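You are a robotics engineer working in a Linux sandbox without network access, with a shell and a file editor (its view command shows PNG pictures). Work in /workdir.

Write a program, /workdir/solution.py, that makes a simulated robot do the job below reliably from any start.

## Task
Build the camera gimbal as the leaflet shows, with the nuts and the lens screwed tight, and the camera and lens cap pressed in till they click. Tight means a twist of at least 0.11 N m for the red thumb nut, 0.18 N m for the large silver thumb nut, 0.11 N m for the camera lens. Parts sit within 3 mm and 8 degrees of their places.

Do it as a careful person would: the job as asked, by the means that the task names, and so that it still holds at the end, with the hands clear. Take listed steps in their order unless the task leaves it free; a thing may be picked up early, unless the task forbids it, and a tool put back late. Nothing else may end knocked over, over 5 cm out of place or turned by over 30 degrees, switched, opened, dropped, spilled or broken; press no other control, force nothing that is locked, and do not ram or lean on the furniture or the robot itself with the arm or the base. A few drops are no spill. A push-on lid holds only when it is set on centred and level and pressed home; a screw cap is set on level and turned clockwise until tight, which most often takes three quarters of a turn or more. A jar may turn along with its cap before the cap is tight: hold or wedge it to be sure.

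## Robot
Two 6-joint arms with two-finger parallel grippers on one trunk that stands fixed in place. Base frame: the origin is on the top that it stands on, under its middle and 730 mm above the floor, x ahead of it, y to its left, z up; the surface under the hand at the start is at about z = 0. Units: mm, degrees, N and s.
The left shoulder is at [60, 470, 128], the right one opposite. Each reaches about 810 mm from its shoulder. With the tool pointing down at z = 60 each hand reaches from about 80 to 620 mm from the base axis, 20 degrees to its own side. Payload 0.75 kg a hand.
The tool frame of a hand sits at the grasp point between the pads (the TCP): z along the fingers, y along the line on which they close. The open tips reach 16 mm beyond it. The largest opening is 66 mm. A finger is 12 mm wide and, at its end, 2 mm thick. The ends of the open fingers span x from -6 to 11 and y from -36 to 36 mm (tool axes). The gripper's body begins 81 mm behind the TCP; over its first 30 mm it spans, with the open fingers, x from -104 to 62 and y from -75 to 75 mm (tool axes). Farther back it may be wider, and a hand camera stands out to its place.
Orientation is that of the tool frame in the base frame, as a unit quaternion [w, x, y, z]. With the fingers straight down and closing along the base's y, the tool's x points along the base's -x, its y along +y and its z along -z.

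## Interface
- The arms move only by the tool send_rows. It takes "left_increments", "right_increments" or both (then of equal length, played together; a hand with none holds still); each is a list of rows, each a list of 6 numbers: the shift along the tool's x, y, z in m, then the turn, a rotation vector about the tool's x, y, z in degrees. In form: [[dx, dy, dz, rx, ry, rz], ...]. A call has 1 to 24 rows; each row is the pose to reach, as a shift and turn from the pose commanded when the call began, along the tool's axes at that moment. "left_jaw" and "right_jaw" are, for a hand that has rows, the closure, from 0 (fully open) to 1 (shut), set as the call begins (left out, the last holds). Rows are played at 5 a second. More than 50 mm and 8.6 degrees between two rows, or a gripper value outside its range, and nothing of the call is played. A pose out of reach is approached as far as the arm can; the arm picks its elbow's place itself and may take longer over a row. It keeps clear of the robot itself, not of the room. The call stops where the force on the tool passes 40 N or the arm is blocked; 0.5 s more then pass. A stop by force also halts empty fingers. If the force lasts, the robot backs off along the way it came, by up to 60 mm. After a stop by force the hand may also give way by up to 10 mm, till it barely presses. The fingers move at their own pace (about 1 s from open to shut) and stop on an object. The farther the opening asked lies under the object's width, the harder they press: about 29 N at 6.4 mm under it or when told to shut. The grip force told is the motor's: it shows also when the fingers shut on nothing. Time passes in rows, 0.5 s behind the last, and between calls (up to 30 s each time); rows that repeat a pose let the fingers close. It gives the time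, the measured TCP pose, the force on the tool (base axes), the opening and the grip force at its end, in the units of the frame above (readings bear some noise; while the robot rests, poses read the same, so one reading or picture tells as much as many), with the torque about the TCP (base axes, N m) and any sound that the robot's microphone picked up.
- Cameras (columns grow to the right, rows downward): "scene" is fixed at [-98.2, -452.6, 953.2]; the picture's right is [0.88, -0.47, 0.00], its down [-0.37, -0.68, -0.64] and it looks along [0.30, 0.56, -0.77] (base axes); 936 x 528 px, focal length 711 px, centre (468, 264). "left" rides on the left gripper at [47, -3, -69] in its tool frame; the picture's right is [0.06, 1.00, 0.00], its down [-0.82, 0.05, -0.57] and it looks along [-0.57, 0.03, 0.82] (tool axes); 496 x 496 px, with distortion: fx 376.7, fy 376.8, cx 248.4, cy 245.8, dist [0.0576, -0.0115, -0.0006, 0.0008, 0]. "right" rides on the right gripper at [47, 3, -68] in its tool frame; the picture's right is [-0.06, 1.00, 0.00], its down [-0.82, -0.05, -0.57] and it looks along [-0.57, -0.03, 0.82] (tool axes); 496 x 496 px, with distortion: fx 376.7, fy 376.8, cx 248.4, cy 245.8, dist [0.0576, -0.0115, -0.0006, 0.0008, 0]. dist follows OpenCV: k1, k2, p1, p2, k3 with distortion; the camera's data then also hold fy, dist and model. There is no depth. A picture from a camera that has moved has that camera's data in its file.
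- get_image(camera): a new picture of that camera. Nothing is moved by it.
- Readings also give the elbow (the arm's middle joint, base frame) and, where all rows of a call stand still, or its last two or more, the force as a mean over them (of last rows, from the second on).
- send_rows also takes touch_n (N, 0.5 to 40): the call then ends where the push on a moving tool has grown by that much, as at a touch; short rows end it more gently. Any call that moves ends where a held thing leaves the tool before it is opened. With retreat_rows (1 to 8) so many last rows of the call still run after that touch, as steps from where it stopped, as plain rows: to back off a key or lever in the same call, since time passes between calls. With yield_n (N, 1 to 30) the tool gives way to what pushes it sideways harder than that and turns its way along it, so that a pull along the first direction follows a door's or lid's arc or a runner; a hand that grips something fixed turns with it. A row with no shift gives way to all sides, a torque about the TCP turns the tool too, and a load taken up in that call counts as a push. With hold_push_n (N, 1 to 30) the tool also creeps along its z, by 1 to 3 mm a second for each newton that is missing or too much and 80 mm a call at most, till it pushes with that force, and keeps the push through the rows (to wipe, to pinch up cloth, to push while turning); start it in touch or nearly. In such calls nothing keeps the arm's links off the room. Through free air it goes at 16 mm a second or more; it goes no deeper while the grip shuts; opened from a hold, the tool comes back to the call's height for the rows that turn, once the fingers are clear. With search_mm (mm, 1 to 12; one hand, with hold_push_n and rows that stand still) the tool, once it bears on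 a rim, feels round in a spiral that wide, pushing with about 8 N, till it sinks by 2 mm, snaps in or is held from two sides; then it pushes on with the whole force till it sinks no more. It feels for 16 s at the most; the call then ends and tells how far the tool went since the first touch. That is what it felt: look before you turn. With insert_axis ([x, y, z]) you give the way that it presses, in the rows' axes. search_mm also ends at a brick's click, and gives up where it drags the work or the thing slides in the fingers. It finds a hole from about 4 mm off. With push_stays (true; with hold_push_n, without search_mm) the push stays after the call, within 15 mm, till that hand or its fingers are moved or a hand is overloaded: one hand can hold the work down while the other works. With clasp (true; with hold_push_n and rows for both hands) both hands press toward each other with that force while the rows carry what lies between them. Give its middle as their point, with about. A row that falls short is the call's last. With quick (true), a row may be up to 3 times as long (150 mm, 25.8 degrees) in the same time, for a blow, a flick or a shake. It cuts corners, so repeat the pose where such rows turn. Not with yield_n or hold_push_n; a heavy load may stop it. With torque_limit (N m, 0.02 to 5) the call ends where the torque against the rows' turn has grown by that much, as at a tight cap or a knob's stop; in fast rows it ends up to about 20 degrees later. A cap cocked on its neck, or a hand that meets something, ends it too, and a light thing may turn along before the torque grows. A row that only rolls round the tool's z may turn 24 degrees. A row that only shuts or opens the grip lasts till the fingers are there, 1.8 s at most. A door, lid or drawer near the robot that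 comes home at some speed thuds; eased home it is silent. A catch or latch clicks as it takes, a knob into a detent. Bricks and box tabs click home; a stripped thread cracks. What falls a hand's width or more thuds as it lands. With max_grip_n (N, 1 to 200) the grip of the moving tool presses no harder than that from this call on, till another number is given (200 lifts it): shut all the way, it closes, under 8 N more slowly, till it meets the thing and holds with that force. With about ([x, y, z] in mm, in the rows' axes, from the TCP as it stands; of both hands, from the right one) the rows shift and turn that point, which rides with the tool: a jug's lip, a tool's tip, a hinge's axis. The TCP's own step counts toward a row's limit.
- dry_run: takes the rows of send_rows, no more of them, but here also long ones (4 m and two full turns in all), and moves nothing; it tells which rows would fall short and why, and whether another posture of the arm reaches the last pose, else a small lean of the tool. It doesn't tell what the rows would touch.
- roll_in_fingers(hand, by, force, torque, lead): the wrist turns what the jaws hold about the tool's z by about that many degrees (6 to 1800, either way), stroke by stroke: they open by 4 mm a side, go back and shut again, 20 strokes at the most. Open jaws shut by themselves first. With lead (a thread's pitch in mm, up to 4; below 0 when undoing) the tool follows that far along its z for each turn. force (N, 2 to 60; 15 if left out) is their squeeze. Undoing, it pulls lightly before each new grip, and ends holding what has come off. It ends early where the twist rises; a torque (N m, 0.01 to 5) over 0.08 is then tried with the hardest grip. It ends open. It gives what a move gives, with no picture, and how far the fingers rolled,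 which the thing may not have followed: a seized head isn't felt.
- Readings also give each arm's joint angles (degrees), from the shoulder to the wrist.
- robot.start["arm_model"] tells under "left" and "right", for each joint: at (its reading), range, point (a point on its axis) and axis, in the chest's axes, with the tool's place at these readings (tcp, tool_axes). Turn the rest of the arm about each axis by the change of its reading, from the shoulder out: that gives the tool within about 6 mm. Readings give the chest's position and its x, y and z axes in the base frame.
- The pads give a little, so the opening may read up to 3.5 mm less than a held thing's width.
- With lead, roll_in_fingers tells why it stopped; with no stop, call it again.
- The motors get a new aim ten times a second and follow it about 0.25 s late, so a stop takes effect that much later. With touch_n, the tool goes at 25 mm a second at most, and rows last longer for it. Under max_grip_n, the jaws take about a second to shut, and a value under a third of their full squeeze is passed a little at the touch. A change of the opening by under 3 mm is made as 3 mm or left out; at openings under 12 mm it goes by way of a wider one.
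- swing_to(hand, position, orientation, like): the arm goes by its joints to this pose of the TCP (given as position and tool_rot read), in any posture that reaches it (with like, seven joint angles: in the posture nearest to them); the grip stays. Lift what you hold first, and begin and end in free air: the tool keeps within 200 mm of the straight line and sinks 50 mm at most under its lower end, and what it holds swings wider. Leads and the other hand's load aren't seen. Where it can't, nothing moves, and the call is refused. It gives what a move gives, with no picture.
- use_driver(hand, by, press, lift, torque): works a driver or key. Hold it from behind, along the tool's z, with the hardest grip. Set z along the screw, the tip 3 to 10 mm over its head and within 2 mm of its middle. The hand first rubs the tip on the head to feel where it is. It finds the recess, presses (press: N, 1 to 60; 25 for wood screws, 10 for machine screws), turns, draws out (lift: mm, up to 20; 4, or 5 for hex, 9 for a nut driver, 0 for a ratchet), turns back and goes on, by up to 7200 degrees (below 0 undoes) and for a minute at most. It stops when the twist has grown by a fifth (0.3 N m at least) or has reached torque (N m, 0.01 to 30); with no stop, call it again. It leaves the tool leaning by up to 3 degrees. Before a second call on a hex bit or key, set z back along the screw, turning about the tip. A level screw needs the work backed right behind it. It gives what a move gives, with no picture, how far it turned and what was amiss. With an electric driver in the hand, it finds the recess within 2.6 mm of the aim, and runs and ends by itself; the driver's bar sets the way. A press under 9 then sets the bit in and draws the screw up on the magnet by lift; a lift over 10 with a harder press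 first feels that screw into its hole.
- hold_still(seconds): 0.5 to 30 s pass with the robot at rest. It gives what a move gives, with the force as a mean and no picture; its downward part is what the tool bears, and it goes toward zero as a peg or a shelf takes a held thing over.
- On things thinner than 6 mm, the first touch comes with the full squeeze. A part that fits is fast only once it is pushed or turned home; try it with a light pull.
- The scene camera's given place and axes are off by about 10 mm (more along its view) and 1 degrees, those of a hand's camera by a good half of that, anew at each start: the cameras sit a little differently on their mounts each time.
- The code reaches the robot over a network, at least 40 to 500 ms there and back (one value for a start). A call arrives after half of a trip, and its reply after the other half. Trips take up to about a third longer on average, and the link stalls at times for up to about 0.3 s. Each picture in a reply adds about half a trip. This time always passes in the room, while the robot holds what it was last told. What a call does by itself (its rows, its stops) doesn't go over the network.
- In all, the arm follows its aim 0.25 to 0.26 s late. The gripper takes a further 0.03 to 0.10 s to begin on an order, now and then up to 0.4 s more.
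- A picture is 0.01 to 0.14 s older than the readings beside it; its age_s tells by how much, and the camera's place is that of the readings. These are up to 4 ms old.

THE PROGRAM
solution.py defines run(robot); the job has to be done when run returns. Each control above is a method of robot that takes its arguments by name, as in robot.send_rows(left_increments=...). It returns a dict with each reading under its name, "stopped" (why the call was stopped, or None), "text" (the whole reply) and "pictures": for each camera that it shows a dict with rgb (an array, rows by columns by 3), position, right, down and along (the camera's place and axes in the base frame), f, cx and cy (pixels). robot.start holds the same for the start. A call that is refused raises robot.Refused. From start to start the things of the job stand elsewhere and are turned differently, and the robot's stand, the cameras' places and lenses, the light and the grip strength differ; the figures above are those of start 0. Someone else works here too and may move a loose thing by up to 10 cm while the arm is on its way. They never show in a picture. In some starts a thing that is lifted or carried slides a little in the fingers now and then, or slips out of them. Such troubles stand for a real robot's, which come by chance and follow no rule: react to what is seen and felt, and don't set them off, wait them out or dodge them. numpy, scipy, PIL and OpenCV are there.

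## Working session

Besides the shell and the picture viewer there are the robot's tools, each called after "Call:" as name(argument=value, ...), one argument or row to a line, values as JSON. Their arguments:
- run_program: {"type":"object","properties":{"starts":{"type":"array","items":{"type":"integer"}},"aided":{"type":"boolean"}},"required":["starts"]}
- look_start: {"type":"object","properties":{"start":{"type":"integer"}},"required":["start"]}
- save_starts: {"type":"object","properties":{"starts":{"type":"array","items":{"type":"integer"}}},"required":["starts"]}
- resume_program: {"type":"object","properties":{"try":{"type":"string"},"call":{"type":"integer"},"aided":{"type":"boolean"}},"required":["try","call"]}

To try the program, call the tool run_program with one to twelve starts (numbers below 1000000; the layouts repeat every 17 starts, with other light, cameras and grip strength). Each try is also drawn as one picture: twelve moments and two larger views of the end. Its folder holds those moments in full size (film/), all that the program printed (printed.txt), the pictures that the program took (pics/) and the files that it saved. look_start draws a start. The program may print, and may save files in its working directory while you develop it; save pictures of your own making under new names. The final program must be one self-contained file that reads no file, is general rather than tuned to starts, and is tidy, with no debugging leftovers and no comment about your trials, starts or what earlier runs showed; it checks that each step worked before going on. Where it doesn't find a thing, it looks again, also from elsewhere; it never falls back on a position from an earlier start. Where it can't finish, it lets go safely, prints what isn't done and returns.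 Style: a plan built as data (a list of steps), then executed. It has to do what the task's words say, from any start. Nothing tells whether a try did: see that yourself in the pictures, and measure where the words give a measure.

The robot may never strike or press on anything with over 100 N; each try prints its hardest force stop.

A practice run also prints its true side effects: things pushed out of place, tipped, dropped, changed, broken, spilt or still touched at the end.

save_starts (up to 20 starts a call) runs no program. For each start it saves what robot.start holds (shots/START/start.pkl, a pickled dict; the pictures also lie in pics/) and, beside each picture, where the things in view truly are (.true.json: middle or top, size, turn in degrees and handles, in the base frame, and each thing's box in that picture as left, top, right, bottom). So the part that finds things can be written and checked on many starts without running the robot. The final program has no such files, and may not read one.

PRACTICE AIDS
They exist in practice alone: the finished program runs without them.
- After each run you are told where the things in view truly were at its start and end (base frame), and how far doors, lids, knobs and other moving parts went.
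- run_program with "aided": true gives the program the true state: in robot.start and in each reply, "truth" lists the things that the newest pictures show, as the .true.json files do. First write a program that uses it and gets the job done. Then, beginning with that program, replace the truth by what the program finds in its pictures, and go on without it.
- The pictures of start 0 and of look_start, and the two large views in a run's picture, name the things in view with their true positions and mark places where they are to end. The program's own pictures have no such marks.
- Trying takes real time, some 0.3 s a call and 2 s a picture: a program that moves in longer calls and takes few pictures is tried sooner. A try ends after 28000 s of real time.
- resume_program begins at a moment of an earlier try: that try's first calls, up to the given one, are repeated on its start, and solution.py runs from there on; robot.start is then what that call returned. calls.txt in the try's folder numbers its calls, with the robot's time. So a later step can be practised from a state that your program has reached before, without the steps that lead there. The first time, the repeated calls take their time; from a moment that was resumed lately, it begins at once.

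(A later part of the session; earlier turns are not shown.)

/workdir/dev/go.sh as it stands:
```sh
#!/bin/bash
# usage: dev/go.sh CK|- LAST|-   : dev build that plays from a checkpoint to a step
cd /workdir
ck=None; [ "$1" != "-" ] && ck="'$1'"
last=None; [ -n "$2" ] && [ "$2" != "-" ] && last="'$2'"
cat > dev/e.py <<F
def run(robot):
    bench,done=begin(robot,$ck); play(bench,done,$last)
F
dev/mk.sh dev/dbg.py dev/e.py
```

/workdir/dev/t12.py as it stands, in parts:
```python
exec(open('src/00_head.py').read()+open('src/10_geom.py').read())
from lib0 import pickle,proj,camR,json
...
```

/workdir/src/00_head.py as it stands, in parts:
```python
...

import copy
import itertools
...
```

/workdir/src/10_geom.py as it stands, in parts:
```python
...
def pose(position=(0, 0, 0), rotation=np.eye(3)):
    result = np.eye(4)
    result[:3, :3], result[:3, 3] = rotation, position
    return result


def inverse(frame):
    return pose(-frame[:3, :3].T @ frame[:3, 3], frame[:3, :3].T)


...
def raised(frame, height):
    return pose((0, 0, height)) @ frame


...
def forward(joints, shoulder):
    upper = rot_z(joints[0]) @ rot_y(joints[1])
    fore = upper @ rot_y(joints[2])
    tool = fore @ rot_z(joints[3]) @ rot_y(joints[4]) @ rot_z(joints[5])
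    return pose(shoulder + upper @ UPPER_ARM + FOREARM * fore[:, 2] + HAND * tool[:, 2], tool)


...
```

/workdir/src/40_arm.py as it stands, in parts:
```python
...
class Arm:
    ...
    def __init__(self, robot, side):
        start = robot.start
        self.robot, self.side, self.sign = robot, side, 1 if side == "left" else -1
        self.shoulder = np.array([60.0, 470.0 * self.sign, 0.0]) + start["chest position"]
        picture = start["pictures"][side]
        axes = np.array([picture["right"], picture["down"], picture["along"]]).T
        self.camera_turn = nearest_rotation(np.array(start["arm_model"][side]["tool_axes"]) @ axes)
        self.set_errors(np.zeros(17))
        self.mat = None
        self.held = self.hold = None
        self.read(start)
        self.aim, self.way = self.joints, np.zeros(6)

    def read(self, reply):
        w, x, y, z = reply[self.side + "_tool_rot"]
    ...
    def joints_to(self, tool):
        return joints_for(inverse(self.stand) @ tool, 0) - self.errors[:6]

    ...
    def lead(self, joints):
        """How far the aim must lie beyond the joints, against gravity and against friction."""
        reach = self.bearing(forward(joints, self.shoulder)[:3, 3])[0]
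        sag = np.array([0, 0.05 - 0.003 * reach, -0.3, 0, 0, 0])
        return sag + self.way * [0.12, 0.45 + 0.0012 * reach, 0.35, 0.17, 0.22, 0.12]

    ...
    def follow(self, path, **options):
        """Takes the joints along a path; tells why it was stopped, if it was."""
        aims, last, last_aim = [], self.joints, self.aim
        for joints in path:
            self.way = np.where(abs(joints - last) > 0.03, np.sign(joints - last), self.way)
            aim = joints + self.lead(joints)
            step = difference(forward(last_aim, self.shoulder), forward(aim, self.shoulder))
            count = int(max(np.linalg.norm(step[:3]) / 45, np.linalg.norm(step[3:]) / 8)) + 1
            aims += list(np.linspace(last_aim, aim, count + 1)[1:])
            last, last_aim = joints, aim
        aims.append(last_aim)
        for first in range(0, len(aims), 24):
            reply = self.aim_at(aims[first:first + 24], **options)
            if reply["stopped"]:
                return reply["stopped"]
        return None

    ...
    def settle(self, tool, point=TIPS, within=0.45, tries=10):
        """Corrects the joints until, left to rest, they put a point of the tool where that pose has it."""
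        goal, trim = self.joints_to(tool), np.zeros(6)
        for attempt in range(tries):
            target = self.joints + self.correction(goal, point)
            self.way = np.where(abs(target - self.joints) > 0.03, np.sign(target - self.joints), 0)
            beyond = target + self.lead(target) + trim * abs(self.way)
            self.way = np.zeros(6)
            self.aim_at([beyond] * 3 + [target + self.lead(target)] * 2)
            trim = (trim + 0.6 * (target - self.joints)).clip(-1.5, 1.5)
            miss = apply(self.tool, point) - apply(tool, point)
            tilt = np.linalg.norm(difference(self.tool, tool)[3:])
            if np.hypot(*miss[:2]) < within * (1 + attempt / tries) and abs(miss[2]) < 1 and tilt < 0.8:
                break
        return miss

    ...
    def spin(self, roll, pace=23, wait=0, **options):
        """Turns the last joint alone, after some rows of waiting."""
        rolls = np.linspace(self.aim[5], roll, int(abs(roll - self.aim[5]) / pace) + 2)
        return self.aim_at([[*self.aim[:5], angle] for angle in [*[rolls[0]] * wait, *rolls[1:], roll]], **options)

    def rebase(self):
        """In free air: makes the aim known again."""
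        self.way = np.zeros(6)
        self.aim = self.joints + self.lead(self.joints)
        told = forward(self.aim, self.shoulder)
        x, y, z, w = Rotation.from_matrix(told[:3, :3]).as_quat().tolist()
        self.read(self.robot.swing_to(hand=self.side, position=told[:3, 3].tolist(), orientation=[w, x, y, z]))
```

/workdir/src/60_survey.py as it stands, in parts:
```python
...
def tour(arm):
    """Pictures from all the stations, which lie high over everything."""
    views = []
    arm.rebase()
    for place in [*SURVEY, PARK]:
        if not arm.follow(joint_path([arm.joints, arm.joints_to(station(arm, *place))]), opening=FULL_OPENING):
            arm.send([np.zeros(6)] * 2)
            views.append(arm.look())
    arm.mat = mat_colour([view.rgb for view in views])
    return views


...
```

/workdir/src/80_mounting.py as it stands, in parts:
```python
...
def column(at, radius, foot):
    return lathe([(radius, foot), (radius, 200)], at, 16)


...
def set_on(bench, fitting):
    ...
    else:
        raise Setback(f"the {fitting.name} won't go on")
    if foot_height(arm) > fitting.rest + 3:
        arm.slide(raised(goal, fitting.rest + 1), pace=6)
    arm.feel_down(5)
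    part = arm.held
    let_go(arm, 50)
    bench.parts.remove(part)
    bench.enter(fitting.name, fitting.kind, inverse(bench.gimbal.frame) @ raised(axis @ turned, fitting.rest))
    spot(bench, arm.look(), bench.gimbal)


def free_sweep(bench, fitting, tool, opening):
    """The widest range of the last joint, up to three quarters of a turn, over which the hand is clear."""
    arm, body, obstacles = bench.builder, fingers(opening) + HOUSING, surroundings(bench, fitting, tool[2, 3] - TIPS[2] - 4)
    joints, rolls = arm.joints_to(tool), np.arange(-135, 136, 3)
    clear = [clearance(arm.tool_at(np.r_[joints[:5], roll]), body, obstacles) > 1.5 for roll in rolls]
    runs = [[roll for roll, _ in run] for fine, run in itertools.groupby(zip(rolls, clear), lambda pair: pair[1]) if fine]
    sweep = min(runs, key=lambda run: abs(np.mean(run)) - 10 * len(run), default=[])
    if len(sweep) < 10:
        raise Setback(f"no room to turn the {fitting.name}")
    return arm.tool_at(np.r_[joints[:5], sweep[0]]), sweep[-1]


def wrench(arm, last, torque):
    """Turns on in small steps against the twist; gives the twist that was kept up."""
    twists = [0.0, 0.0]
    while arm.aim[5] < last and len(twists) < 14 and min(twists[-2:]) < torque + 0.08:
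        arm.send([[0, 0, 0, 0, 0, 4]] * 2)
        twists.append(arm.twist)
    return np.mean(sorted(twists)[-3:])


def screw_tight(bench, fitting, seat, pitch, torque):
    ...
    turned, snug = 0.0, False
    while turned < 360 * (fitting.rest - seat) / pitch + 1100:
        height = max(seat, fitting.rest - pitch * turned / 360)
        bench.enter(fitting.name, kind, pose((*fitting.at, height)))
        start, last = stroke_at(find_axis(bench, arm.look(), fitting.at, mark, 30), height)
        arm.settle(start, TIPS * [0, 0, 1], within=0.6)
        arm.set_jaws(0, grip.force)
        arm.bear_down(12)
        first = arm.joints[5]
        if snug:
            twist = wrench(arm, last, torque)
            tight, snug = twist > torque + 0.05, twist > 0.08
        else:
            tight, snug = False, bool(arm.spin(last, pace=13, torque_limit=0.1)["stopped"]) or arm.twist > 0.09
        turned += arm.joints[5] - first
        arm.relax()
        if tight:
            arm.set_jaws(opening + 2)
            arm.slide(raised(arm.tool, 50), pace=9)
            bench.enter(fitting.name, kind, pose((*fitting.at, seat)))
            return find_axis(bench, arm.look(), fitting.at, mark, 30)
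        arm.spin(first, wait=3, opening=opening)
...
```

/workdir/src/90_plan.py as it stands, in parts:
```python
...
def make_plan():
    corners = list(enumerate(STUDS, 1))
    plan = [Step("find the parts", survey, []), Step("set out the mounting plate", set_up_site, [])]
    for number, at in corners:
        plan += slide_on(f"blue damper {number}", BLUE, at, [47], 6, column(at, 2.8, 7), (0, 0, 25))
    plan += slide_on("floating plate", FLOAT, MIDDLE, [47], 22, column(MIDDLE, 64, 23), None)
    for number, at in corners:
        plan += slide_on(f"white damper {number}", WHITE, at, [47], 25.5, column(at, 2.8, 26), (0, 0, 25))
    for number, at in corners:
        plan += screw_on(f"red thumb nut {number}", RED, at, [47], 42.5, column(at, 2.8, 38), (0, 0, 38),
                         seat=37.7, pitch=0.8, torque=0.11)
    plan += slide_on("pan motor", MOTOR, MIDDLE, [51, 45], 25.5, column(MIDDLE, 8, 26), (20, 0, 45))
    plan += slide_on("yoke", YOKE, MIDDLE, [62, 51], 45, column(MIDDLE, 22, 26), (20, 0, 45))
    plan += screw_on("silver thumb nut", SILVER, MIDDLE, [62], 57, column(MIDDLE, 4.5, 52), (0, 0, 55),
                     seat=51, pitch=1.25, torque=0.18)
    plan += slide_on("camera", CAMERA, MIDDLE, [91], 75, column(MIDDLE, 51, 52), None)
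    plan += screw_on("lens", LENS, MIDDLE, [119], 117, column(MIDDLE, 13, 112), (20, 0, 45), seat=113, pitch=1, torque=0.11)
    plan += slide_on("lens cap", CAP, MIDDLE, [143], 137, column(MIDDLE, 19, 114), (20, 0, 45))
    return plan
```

Call:
resume_program(
  try="034_start0",
  call=440,
  aided=true,
)

```text
start 0: the program ran to its end; ended at 1198 s after 224 calls; force stops 0; side effects: gb nut3 is still touched; picture: runs/036_start0/film.png
truly, at the start (base frame, mm): gimbal mounting plate middle [267.0, 248.0, 24.0], turned 96.0 degrees; tall blue damper middle [299.0, 5.0, 8.0], turned 125.0 degrees; short white damper middle [357.0, 322.0, 6.0], turned 93.0 degrees; tall blue damper middle [224.0, -6.0, 8.0], turned -95.0 degrees; short white damper middle [136.0, 360.0, 6.0], turned -109.0 degrees; tall blue damper middle [351.0, -31.0, 8.0], turned 71.0 degrees; short white damper middle [375.0, 134.0, 6.0], turned 172.0 degrees; tall blue damper middle [431.0, 83.0, 8.0], turned 125.0 degrees; short white damper middle [343.0, 415.0, 6.0], turned 126.0 degrees; floating plate middle [462.0, 280.0, 20.0], turned -90.0 degrees; pan motor middle [479.0, 11.0, 10.0], turned -144.0 degrees; gimbal yoke middle [360.0, -121.0, 33.0], turned 138.0 degrees; red thumb nut middle [300.0, 379.0, 6.0], turned 64.0 degrees; red thumb nut middle [400.0, 28.0, 6.0], turned -59.0 degrees; red thumb nut middle [405.0, -35.0, 6.0], turned 101.0 degrees; red thumb nut middle [468.0, 411.0, 6.0], turned -3.0 degrees
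truly, at the end (base frame, mm): gimbal mounting plate middle [218.0, 165.0, 24.0], turned 80.0 degrees; short white damper middle [191.0, 216.0, 32.0], turned 52.0 degrees; short white damper middle [245.0, 114.0, 32.0], turned -121.0 degrees; tall blue damper middle [245.0, 114.0, 14.0], turned 80.0 degrees; short white damper middle [175.0, 127.0, 32.0], turned 151.0 degrees; tall blue damper middle [175.0, 127.0, 14.0], turned 112.0 degrees; short white damper middle [261.0, 204.0, 32.0], turned 91.0 degrees; floating plate middle [218.0, 166.0, 42.0], turned 80.0 degrees; pan motor middle [479.0, 11.0, 10.0], turned -144.0 degrees; gimbal yoke middle [360.0, -121.0, 33.0], turned 138.0 degrees; red thumb nut middle [191.0, 217.0, 44.0], turned -6.0 degrees; red thumb nut middle [400.0, 28.0, 6.0], turned -59.0 degrees; red thumb nut middle [405.0, -35.0, 6.0], turned 101.0 degrees; red thumb nut middle [263.0, 203.0, 68.0], turned -38.0 degrees; large silver thumb nut middle [63.0, -73.0, 7.0], turned -72.0 degrees; survey camera middle [462.0, -90.0, 22.0], turned -94.0 degrees
```

```bash
cd /workdir; cut -c1-200 runs/036_start0/log.txt | grep -v "fit spot" | awk '!/fit find_axis/ || NR%1==0' | grep -v "settle [123] " | tail -150
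```

```text
[440 770s] STEP put on the red thumb nut 1
[449 783s]  picked red thumb nut by left lean 0 at [301. 379.] tcp [302.74 378.59  48.6 ] tilt 0.1 q6 1 w 18.9 Fz -3.3 Mz -0.01 part [301.53 379.1   29.06]
[452 786s]   fit check_hold q 0.60 n 67 at [192.11 216.52  85.31] moved [ 0.05  0.18 -0.  ] [ 0.  0. -0.]
[452 786s]   fit find_axis q 0.39 n 14 at [191.89 214.79  -0.  ] moved [-0.43  0.54 -0.  ] [-0. -0.  0.]
[460 802s]   settle 7 [-0.05  0.45 -0.75]
[461 804s]   dip 3.2 went 3.8 tcp [192.49 213.96  63.98] tilt 0.6 q6 -2 w 18.9 Fz -0.2 Mz -0.01 part [191.66 215.39  44.45]
[462 806s]   dip 2.2 went 1.9 tcp [192.3  214.37  62.07] tilt 1.0 q6 -2 w 18.9 Fz 3.2 Mz 0.01 part [191.41 215.93  42.56]
[463 808s]   feel_down True 1 tcp [192.3  214.37  62.07] tilt 1.0 q6 -2 w 18.9 Fz 9.35 Mz 0.03 part [191.41 215.93  42.56]
[466 812s] CHECKPOINT put on the red thumb nut 1 cpu 2
[466 812s] STEP tighten the red thumb nut 1
[469 814s]   fit find_axis q 0.81 n 87 at [191.85 215.1   -0.  ] moved [-0.48  0.17 -0.  ] [ 0. -0.  0.]
[473 822s]   fit find_axis q 0.76 n 87 at [191.35 215.58  -0.  ] moved [-0.13 -0.28 -0.  ] [-0. -0.  0.]
[477 834s]   spin tcp [191.88 215.61  59.83] tilt 0.4 q6 135 w 18.5 Fz 9.6 Mz 0.0
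[480 839s]   fit find_axis q 0.76 n 87 at [191.57 215.49  -0.  ] moved [-0.08 -0.31 -0.  ] [-0. -0. -0.]
[485 852s]   spin tcp [192.68 215.91  60.03] tilt 0.3 q6 134 w 18.5 Fz 11.9 Mz 0.04
[488 858s]   fit find_axis q 0.73 n 87 at [191.93 215.84  -0.  ] moved [-0.07 -0.17 -0.  ] [-0.  0. -0.]
[493 871s]   spin tcp [192.07 216.03  58.92] tilt 0.2 q6 135 w 18.5 Fz 12.0 Mz 0.04
[496 876s]   fit find_axis q 0.67 n 87 at [191.97 215.89  -0.  ] moved [-0.1 -0.3 -0. ] [-0.  0. -0.]
[500 887s]   spin tcp [191.87 216.2   58.44] tilt 0.5 q6 134 w 18.5 Fz 11.3 Mz 0.07
[503 893s]   fit find_axis q 0.73 n 87 at [191.84 216.23  -0.  ] moved [-0.06 -0.18 -0.  ] [-0.  0.  0.]
[507 904s]   spin tcp [192.07 216.4   56.94] tilt 0.6 q6 134 w 18.5 Fz 9.2 Mz 0.01
[510 909s]   fit find_axis q 0.67 n 87 at [192.04 216.21  -0.  ] moved [ 0.01 -0.2  -0.  ] [-0.  0. -0.]
[514 920s]   spin tcp [191.47 216.43  56.82] tilt 0.1 q6 135 w 18.5 Fz 18.9 Mz 0.01
[517 926s]   fit find_axis q 0.72 n 87 at [191.89 216.47  -0.  ] moved [-0.05 -0.26 -0.  ] [-0.  0. -0.]
[521 937s]   spin tcp [191.67 216.42  56.52] tilt 0.3 q6 134 w 18.5 Fz 13.6 Mz 0.03
[524 942s]   fit find_axis q 0.68 n 87 at [191.91 216.63  -0.  ] moved [-0.02 -0.15 -0.  ] [-0.  0. -0.]
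[528 954s]   spin tcp [191.48 216.51  55.73] tilt 0.5 q6 134 w 18.5 Fz 12.5 Mz 0.09
[531 960s]   fit find_axis q 0.70 n 88 at [191.78 216.58  -0.  ] moved [-0.09 -0.22 -0.  ] [-0.  0.  0.]
[535 967s]   > send_rows {'torque_limit': 0.1} ['stopped in row 3 (left hand): the torque grew by the amount asked; the commanded pose is now the measured one']
[535 967s]   spin tcp [191.46 216.75  55.51] tilt 0.1 q6 -109 w 18.5 Fz 0.1 Mz -0.2
[538 971s]   fit find_axis q 0.76 n 73 at [191.66 216.41  -0.  ] moved [-0.05  0.02 -0.  ] [-0.  0. -0.]
[548 990s]   settle 10 [0.37 0.37 0.92]
[552 996s]   wrench 0.140 [0.22] tcp [191.68 216.61  57.23] tilt 0.4 q6 -131 w 18.5 Fz 11.4 Mz 0.22
[555 999s]   fit find_axis q 0.72 n 84 at [191.61 216.55  -0.  ] moved [-0.12  0.04 -0.  ] [-0.  0. -0.]
[565 1018s]   settle 10 [ 0.44 -0.9  -0.08]
[570 1025s]   wrench 0.207 [0.21, 0.24] tcp [191.76 215.71  56.12] tilt 0.5 q6 -127 w 18.5 Fz 8.5 Mz 0.24
[574 1030s]   fit find_axis q 0.90 n 74 at [192.1 216.3  -0. ] moved [-0.19 -0.53 -0.  ] [0. 0. 0.]
[574 1030s] CHECKPOINT tighten the red thumb nut 1 cpu 12
[574 1030s] STEP put on the red thumb nut 2
[590 1059s]   settle 10 [-1.92  2.74 -2.44]
[592 1062s]  picked red thumb nut by left lean 0 at [470. 410.] tcp [464.81 416.6   50.17] tilt 1.1 q6 0 w 18.5 Fz -3.3 Mz -0.02 part [467.26 416.07  33.71]
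[595 1066s]   fit check_hold q 0.50 n 66 at [264.6  205.28  90.72] moved [-0.32  0.48 -0.01] [ 0.  0. -0.]
[595 1066s]   fit find_axis q 0.38 n 14 at [263.55 203.38   0.  ] moved [0.34 0.32 0.  ] [-0.  0. -0.]
[602 1080s]   settle 6 [-0.28 -0.19  0.74]
[603 1082s]   dip 4.7 went 0.2 tcp [262.65 204.47  66.02] tilt 0.4 q6 -6 w 18.5 Fz 0.3 Mz 0.02 part [264.01 203.16  49.56]
[604 1084s]   dip 2.2 went 0.1 tcp [263.33 203.76  65.93] tilt 0.7 q6 -7 w 18.5 Fz 0.5 Mz -0.02 part [264.77 202.42  49.47]
[605 1089s]   wiggle tcp [264.45 205.25  65.95] tilt 0.5 q6 -7 w 18.5 Fz -1.1 Mz 0.03 part [265.93 204.01  49.49]
[606 1091s]   dip 2.2 went 0.1 tcp [265.34 204.75  65.85] tilt 0.7 q6 -8 w 18.5 Fz 1.2 Mz -0.04 part [266.85 203.48  49.39]
[610 1094s]   fit check_hold q 0.50 n 66 at [263.88 203.14  89.41] moved [ 0.01 -0.01 -0.  ] [ 0.  0. -0.]
[610 1094s]   fit find_axis q 0.40 n 14 at [263.31 203.24  -0.  ] moved [ 0.17  0.33 -0.  ] [-0.  0. -0.]
[621 1115s]   settle 10 [ 0.07  0.14 -1.17]
[622 1117s]   dip 2.8 went 0.1 tcp [263.82 204.28  64.21] tilt 0.8 q6 -6 w 18.5 Fz 0.2 Mz 0.0 part [265.19 202.87  47.75]
[623 1118s]   dip 2.2 went -0.2 tcp [264.91 204.58  64.41] tilt 1.1 q6 -7 w 18.5 Fz 0.1 Mz -0.03 part [266.3  203.12  47.96]
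[624 1124s]   wiggle tcp [265.22 204.26  64.33] tilt 1.0 q6 -7 w 18.5 Fz 1.2 Mz 0.0 part [266.7  202.84  47.88]
[625 1126s]   dip 2.2 went 0.6 tcp [265.71 204.26  63.73] tilt 1.1 q6 -8 w 18.5 Fz 0.2 Mz -0.01 part [267.2  202.83  47.28]
[629 1128s]   fit check_hold q 0.51 n 66 at [263.57 202.61  88.8 ] moved [-0.01 -0.02 -0.  ] [ 0.  0. -0.]
[629 1128s]   fit find_axis q 0.32 n 14 at [263.13 203.45   0.  ] moved [0.23 0.2  0.  ] [-0.  0. -0.]
[640 1150s]   settle 10 [1.25 0.06 0.52]
[641 1152s]   dip 4.5 went -0.0 tcp [264.71 204.59  66.  ] tilt 1.1 q6 -6 w 18.5 Fz 0.1 Mz 0.02 part [266.04 203.09  49.55]
[642 1154s]   dip 2.2 went 0.1 tcp [264.81 204.49  65.91] tilt 1.1 q6 -7 w 18.5 Fz 0.3 Mz -0.04 part [266.17 203.01  49.45]
[643 1159s]   wiggle tcp [266.2  204.78  65.11] tilt 1.3 q6 -7 w 18.5 Fz 1.0 Mz -0.04 part [267.61 203.25  48.66]
[644 1161s]   dip 2.2 went 0.2 tcp [266.5  205.18  64.92] tilt 1.3 q6 -8 w 18.5 Fz 0.1 Mz -0.01 part [267.92 203.67  48.47]
[648 1164s]   fit check_hold q 0.52 n 66 at [263.83 202.2   88.89] moved [ 0.1  -0.07  0.  ] [ 0.  0. -0.]
[648 1164s]   fit find_axis q 0.41 n 14 at [263.24 203.45   0.  ] moved [0.33 0.22 0.  ] [-0.  0. -0.]
[659 1186s]   settle 10 [ 0.87 -0.28 -0.18]
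[660 1187s]   dip 3.8 went -0.1 tcp [264.02 204.18  65.41] tilt 0.8 q6 -6 w 18.5 Fz 0.7 Mz -0.01 part [265.48 202.67  48.95]
[661 1189s]   dip 2.2 went 0.0 tcp [264.91 203.88  65.41] tilt 1.1 q6 -6 w 18.5 Fz 0.7 Mz -0.02 part [266.39 202.32  48.96]
[662 1195s]   wiggle tcp [265.32 203.76  65.52] tilt 0.9 q6 -7 w 18.5 Fz -0.8 Mz -0.02 part [266.86 202.26  49.07]
[663 1197s]   dip 2.2 went 0.0 tcp [265.41 203.67  65.52] tilt 1.0 q6 -8 w 18.5 Fz 0.5 Mz -0.05 part [266.96 202.15  49.07]
[664 1198s] Traceback (most recent call last):
  File "solution.py", line 1618, in play
    say('STEP',step.text); step.action(bench,*step.arguments); save_state(bench,step.text)
                           ~~~~~~~~~~~^^^^^^^^^^^^^^^^^^^^^^^
  File "solution.py", line 1424, in set_on
    raise Setback(f"the {fitting.name} won't go on")
<run_path>.Setback: the red thumb nut 2 won't go on
```

```bash
cd /workdir; python3 - <<'E'
p='src/40_arm.py'; s=open(p).read()
s=s.replace('''        self.aim, self.way = self.joints, np.zeros(6)

    def read''','''        self.aim, self.way, self.adrift = self.joints, np.zeros(6), True

    def read''')
s=s.replace('''            self.aim, self.way = self.joints, np.zeros(6)
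        else:''','''            self.aim, self.way, self.adrift = self.joints, np.zeros(6), True
        else:''')
s=s.replace('''        aims, last, last_aim = [], self.joints, self.aim
''','''        self.rebase()
        aims, last, last_aim = [], self.joints, self.aim
''')
s=s.replace('''        goal, trim = self.joints_to(tool), np.zeros(6)
''','''        self.rebase()
        goal, trim = self.joints_to(tool), np.zeros(6)
''')
a=s.index('    def rebase(')
s=s[:a]+'''    def rebase(self):
        """Makes the aim known again, as a stop leaves it only roughly so."""
        if self.adrift:
            aim = self.joints + self.lead(self.joints)
            told = forward(aim, self.shoulder)
            x, y, z, w = Rotation.from_matrix(told[:3, :3]).as_quat().tolist()
            with contextlib.suppress(self.robot.Refused):
                reply = self.robot.swing_to(hand=self.side, position=told[:3, 3].tolist(), orientation=[w, x, y, z])
                self.aim, self.adrift = aim, bool(self.read(reply)["stopped"])
'''
open(p,'w').write(s)
p='src/00_head.py'; s=open(p).read()
s=s.replace('import copy','import contextlib\nimport copy'); open(p,'w').write(s)
p='src/60_survey.py'; s=open(p).read()
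s=s.replace('    arm.rebase()\n',''); open(p,'w').write(s)

p='src/80_mounting.py'; s=open(p).read()
s=s.replace("inverse(bench.gimbal.frame) @ raised(axis @ turned, fitting.rest))","pose((*fitting.at, fitting.rest)) @ turned)")
s=s.replace('''    """The widest range of the last joint, up to three quarters of a turn, over which the hand is clear."""''','''    """The pose from which the last joint can turn farthest with the hand clear, and the angle at which it ends."""''')
s=s.replace("np.arange(-135, 136, 3)","np.arange(-156, 157, 3)")
s=s.replace('''    return np.mean(sorted(twists)[-3:])''','''    return max(min(twists[-2:]), np.mean(twists[-4:]))''')
s=s.replace('''bool(arm.spin(last, pace=13, torque_limit=0.1)["stopped"]) or arm.twist > 0.09''','''bool(arm.spin(last, pace, torque_limit=0.1)["stopped"]) or arm.twist > 0.09''')
s=s.replace('''        first = arm.joints[5]
''','''        first, pace = arm.joints[5], 23 if height > seat + 1.5 * pitch else 14
''')
open(p,'w').write(s)
p='src/90_plan.py'; s=open(p).read()
s=s.replace('column(at, 2.8, 38), (0, 0, 38)','column(at, 10, 32), (0, 0, 38)')
open(p,'w').write(s)
E
cat >> dev/dbg.py <<'E'
_ls=load_state
def load_state(path):
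    b,e=_ls(path)
    for a in b.arms: a.__dict__.setdefault('adrift',True)
    return b,e
E
dev/go.sh 036/574 'put on the yoke'
```

```text
(no output)
```

Call:
resume_program(
  try="036_start0",
  call=574,
  aided=true,
)

```text
start 0: the program ran to its end; ended at 1877 s after 1256 calls; force stops 0; side effects: none; picture: runs/037_start0/film.png
truly, at the start (base frame, mm): gimbal mounting plate middle [267.0, 248.0, 24.0], turned 96.0 degrees; tall blue damper middle [299.0, 5.0, 8.0], turned 125.0 degrees; short white damper middle [357.0, 322.0, 6.0], turned 93.0 degrees; tall blue damper middle [224.0, -6.0, 8.0], turned -95.0 degrees; short white damper middle [136.0, 360.0, 6.0], turned -109.0 degrees; tall blue damper middle [351.0, -31.0, 8.0], turned 71.0 degrees; short white damper middle [375.0, 134.0, 6.0], turned 172.0 degrees; tall blue damper middle [431.0, 83.0, 8.0], turned 125.0 degrees; short white damper middle [343.0, 415.0, 6.0], turned 126.0 degrees; floating plate middle [462.0, 280.0, 20.0], turned -90.0 degrees; pan motor middle [479.0, 11.0, 10.0], turned -144.0 degrees; gimbal yoke middle [360.0, -121.0, 33.0], turned 138.0 degrees; red thumb nut middle [300.0, 379.0, 6.0], turned 64.0 degrees; red thumb nut middle [400.0, 28.0, 6.0], turned -59.0 degrees; red thumb nut middle [405.0, -35.0, 6.0], turned 101.0 degrees; red thumb nut middle [468.0, 411.0, 6.0], turned -3.0 degrees
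truly, at the end (base frame, mm): gimbal mounting plate middle [219.0, 167.0, 24.0], turned 80.0 degrees; short white damper middle [191.0, 218.0, 32.0], turned 53.0 degrees; short white damper middle [246.0, 116.0, 32.0], turned -120.0 degrees; tall blue damper middle [246.0, 116.0, 14.0], turned 81.0 degrees; short white damper middle [176.0, 128.0, 32.0], turned 151.0 degrees; tall blue damper middle [176.0, 128.0, 14.0], turned 112.0 degrees; short white damper middle [261.0, 206.0, 32.0], turned 91.0 degrees; floating plate middle [219.0, 167.0, 42.0], turned 80.0 degrees; pan motor middle [479.0, 11.0, 10.0], turned -144.0 degrees; gimbal yoke middle [360.0, -121.0, 33.0], turned 138.0 degrees; red thumb nut middle [191.0, 219.0, 44.0], turned -6.0 degrees; red thumb nut middle [175.0, 128.0, 44.0], turned -109.0 degrees; red thumb nut middle [274.0, 284.0, 6.0], turned -119.0 degrees; red thumb nut middle [262.0, 206.0, 44.0], turned -69.0 degrees; large silver thumb nut middle [63.0, -73.0, 7.0], turned -72.0 degrees; survey camera middle [462.0, -90.0, 22.0], turned -94.0 degrees
```

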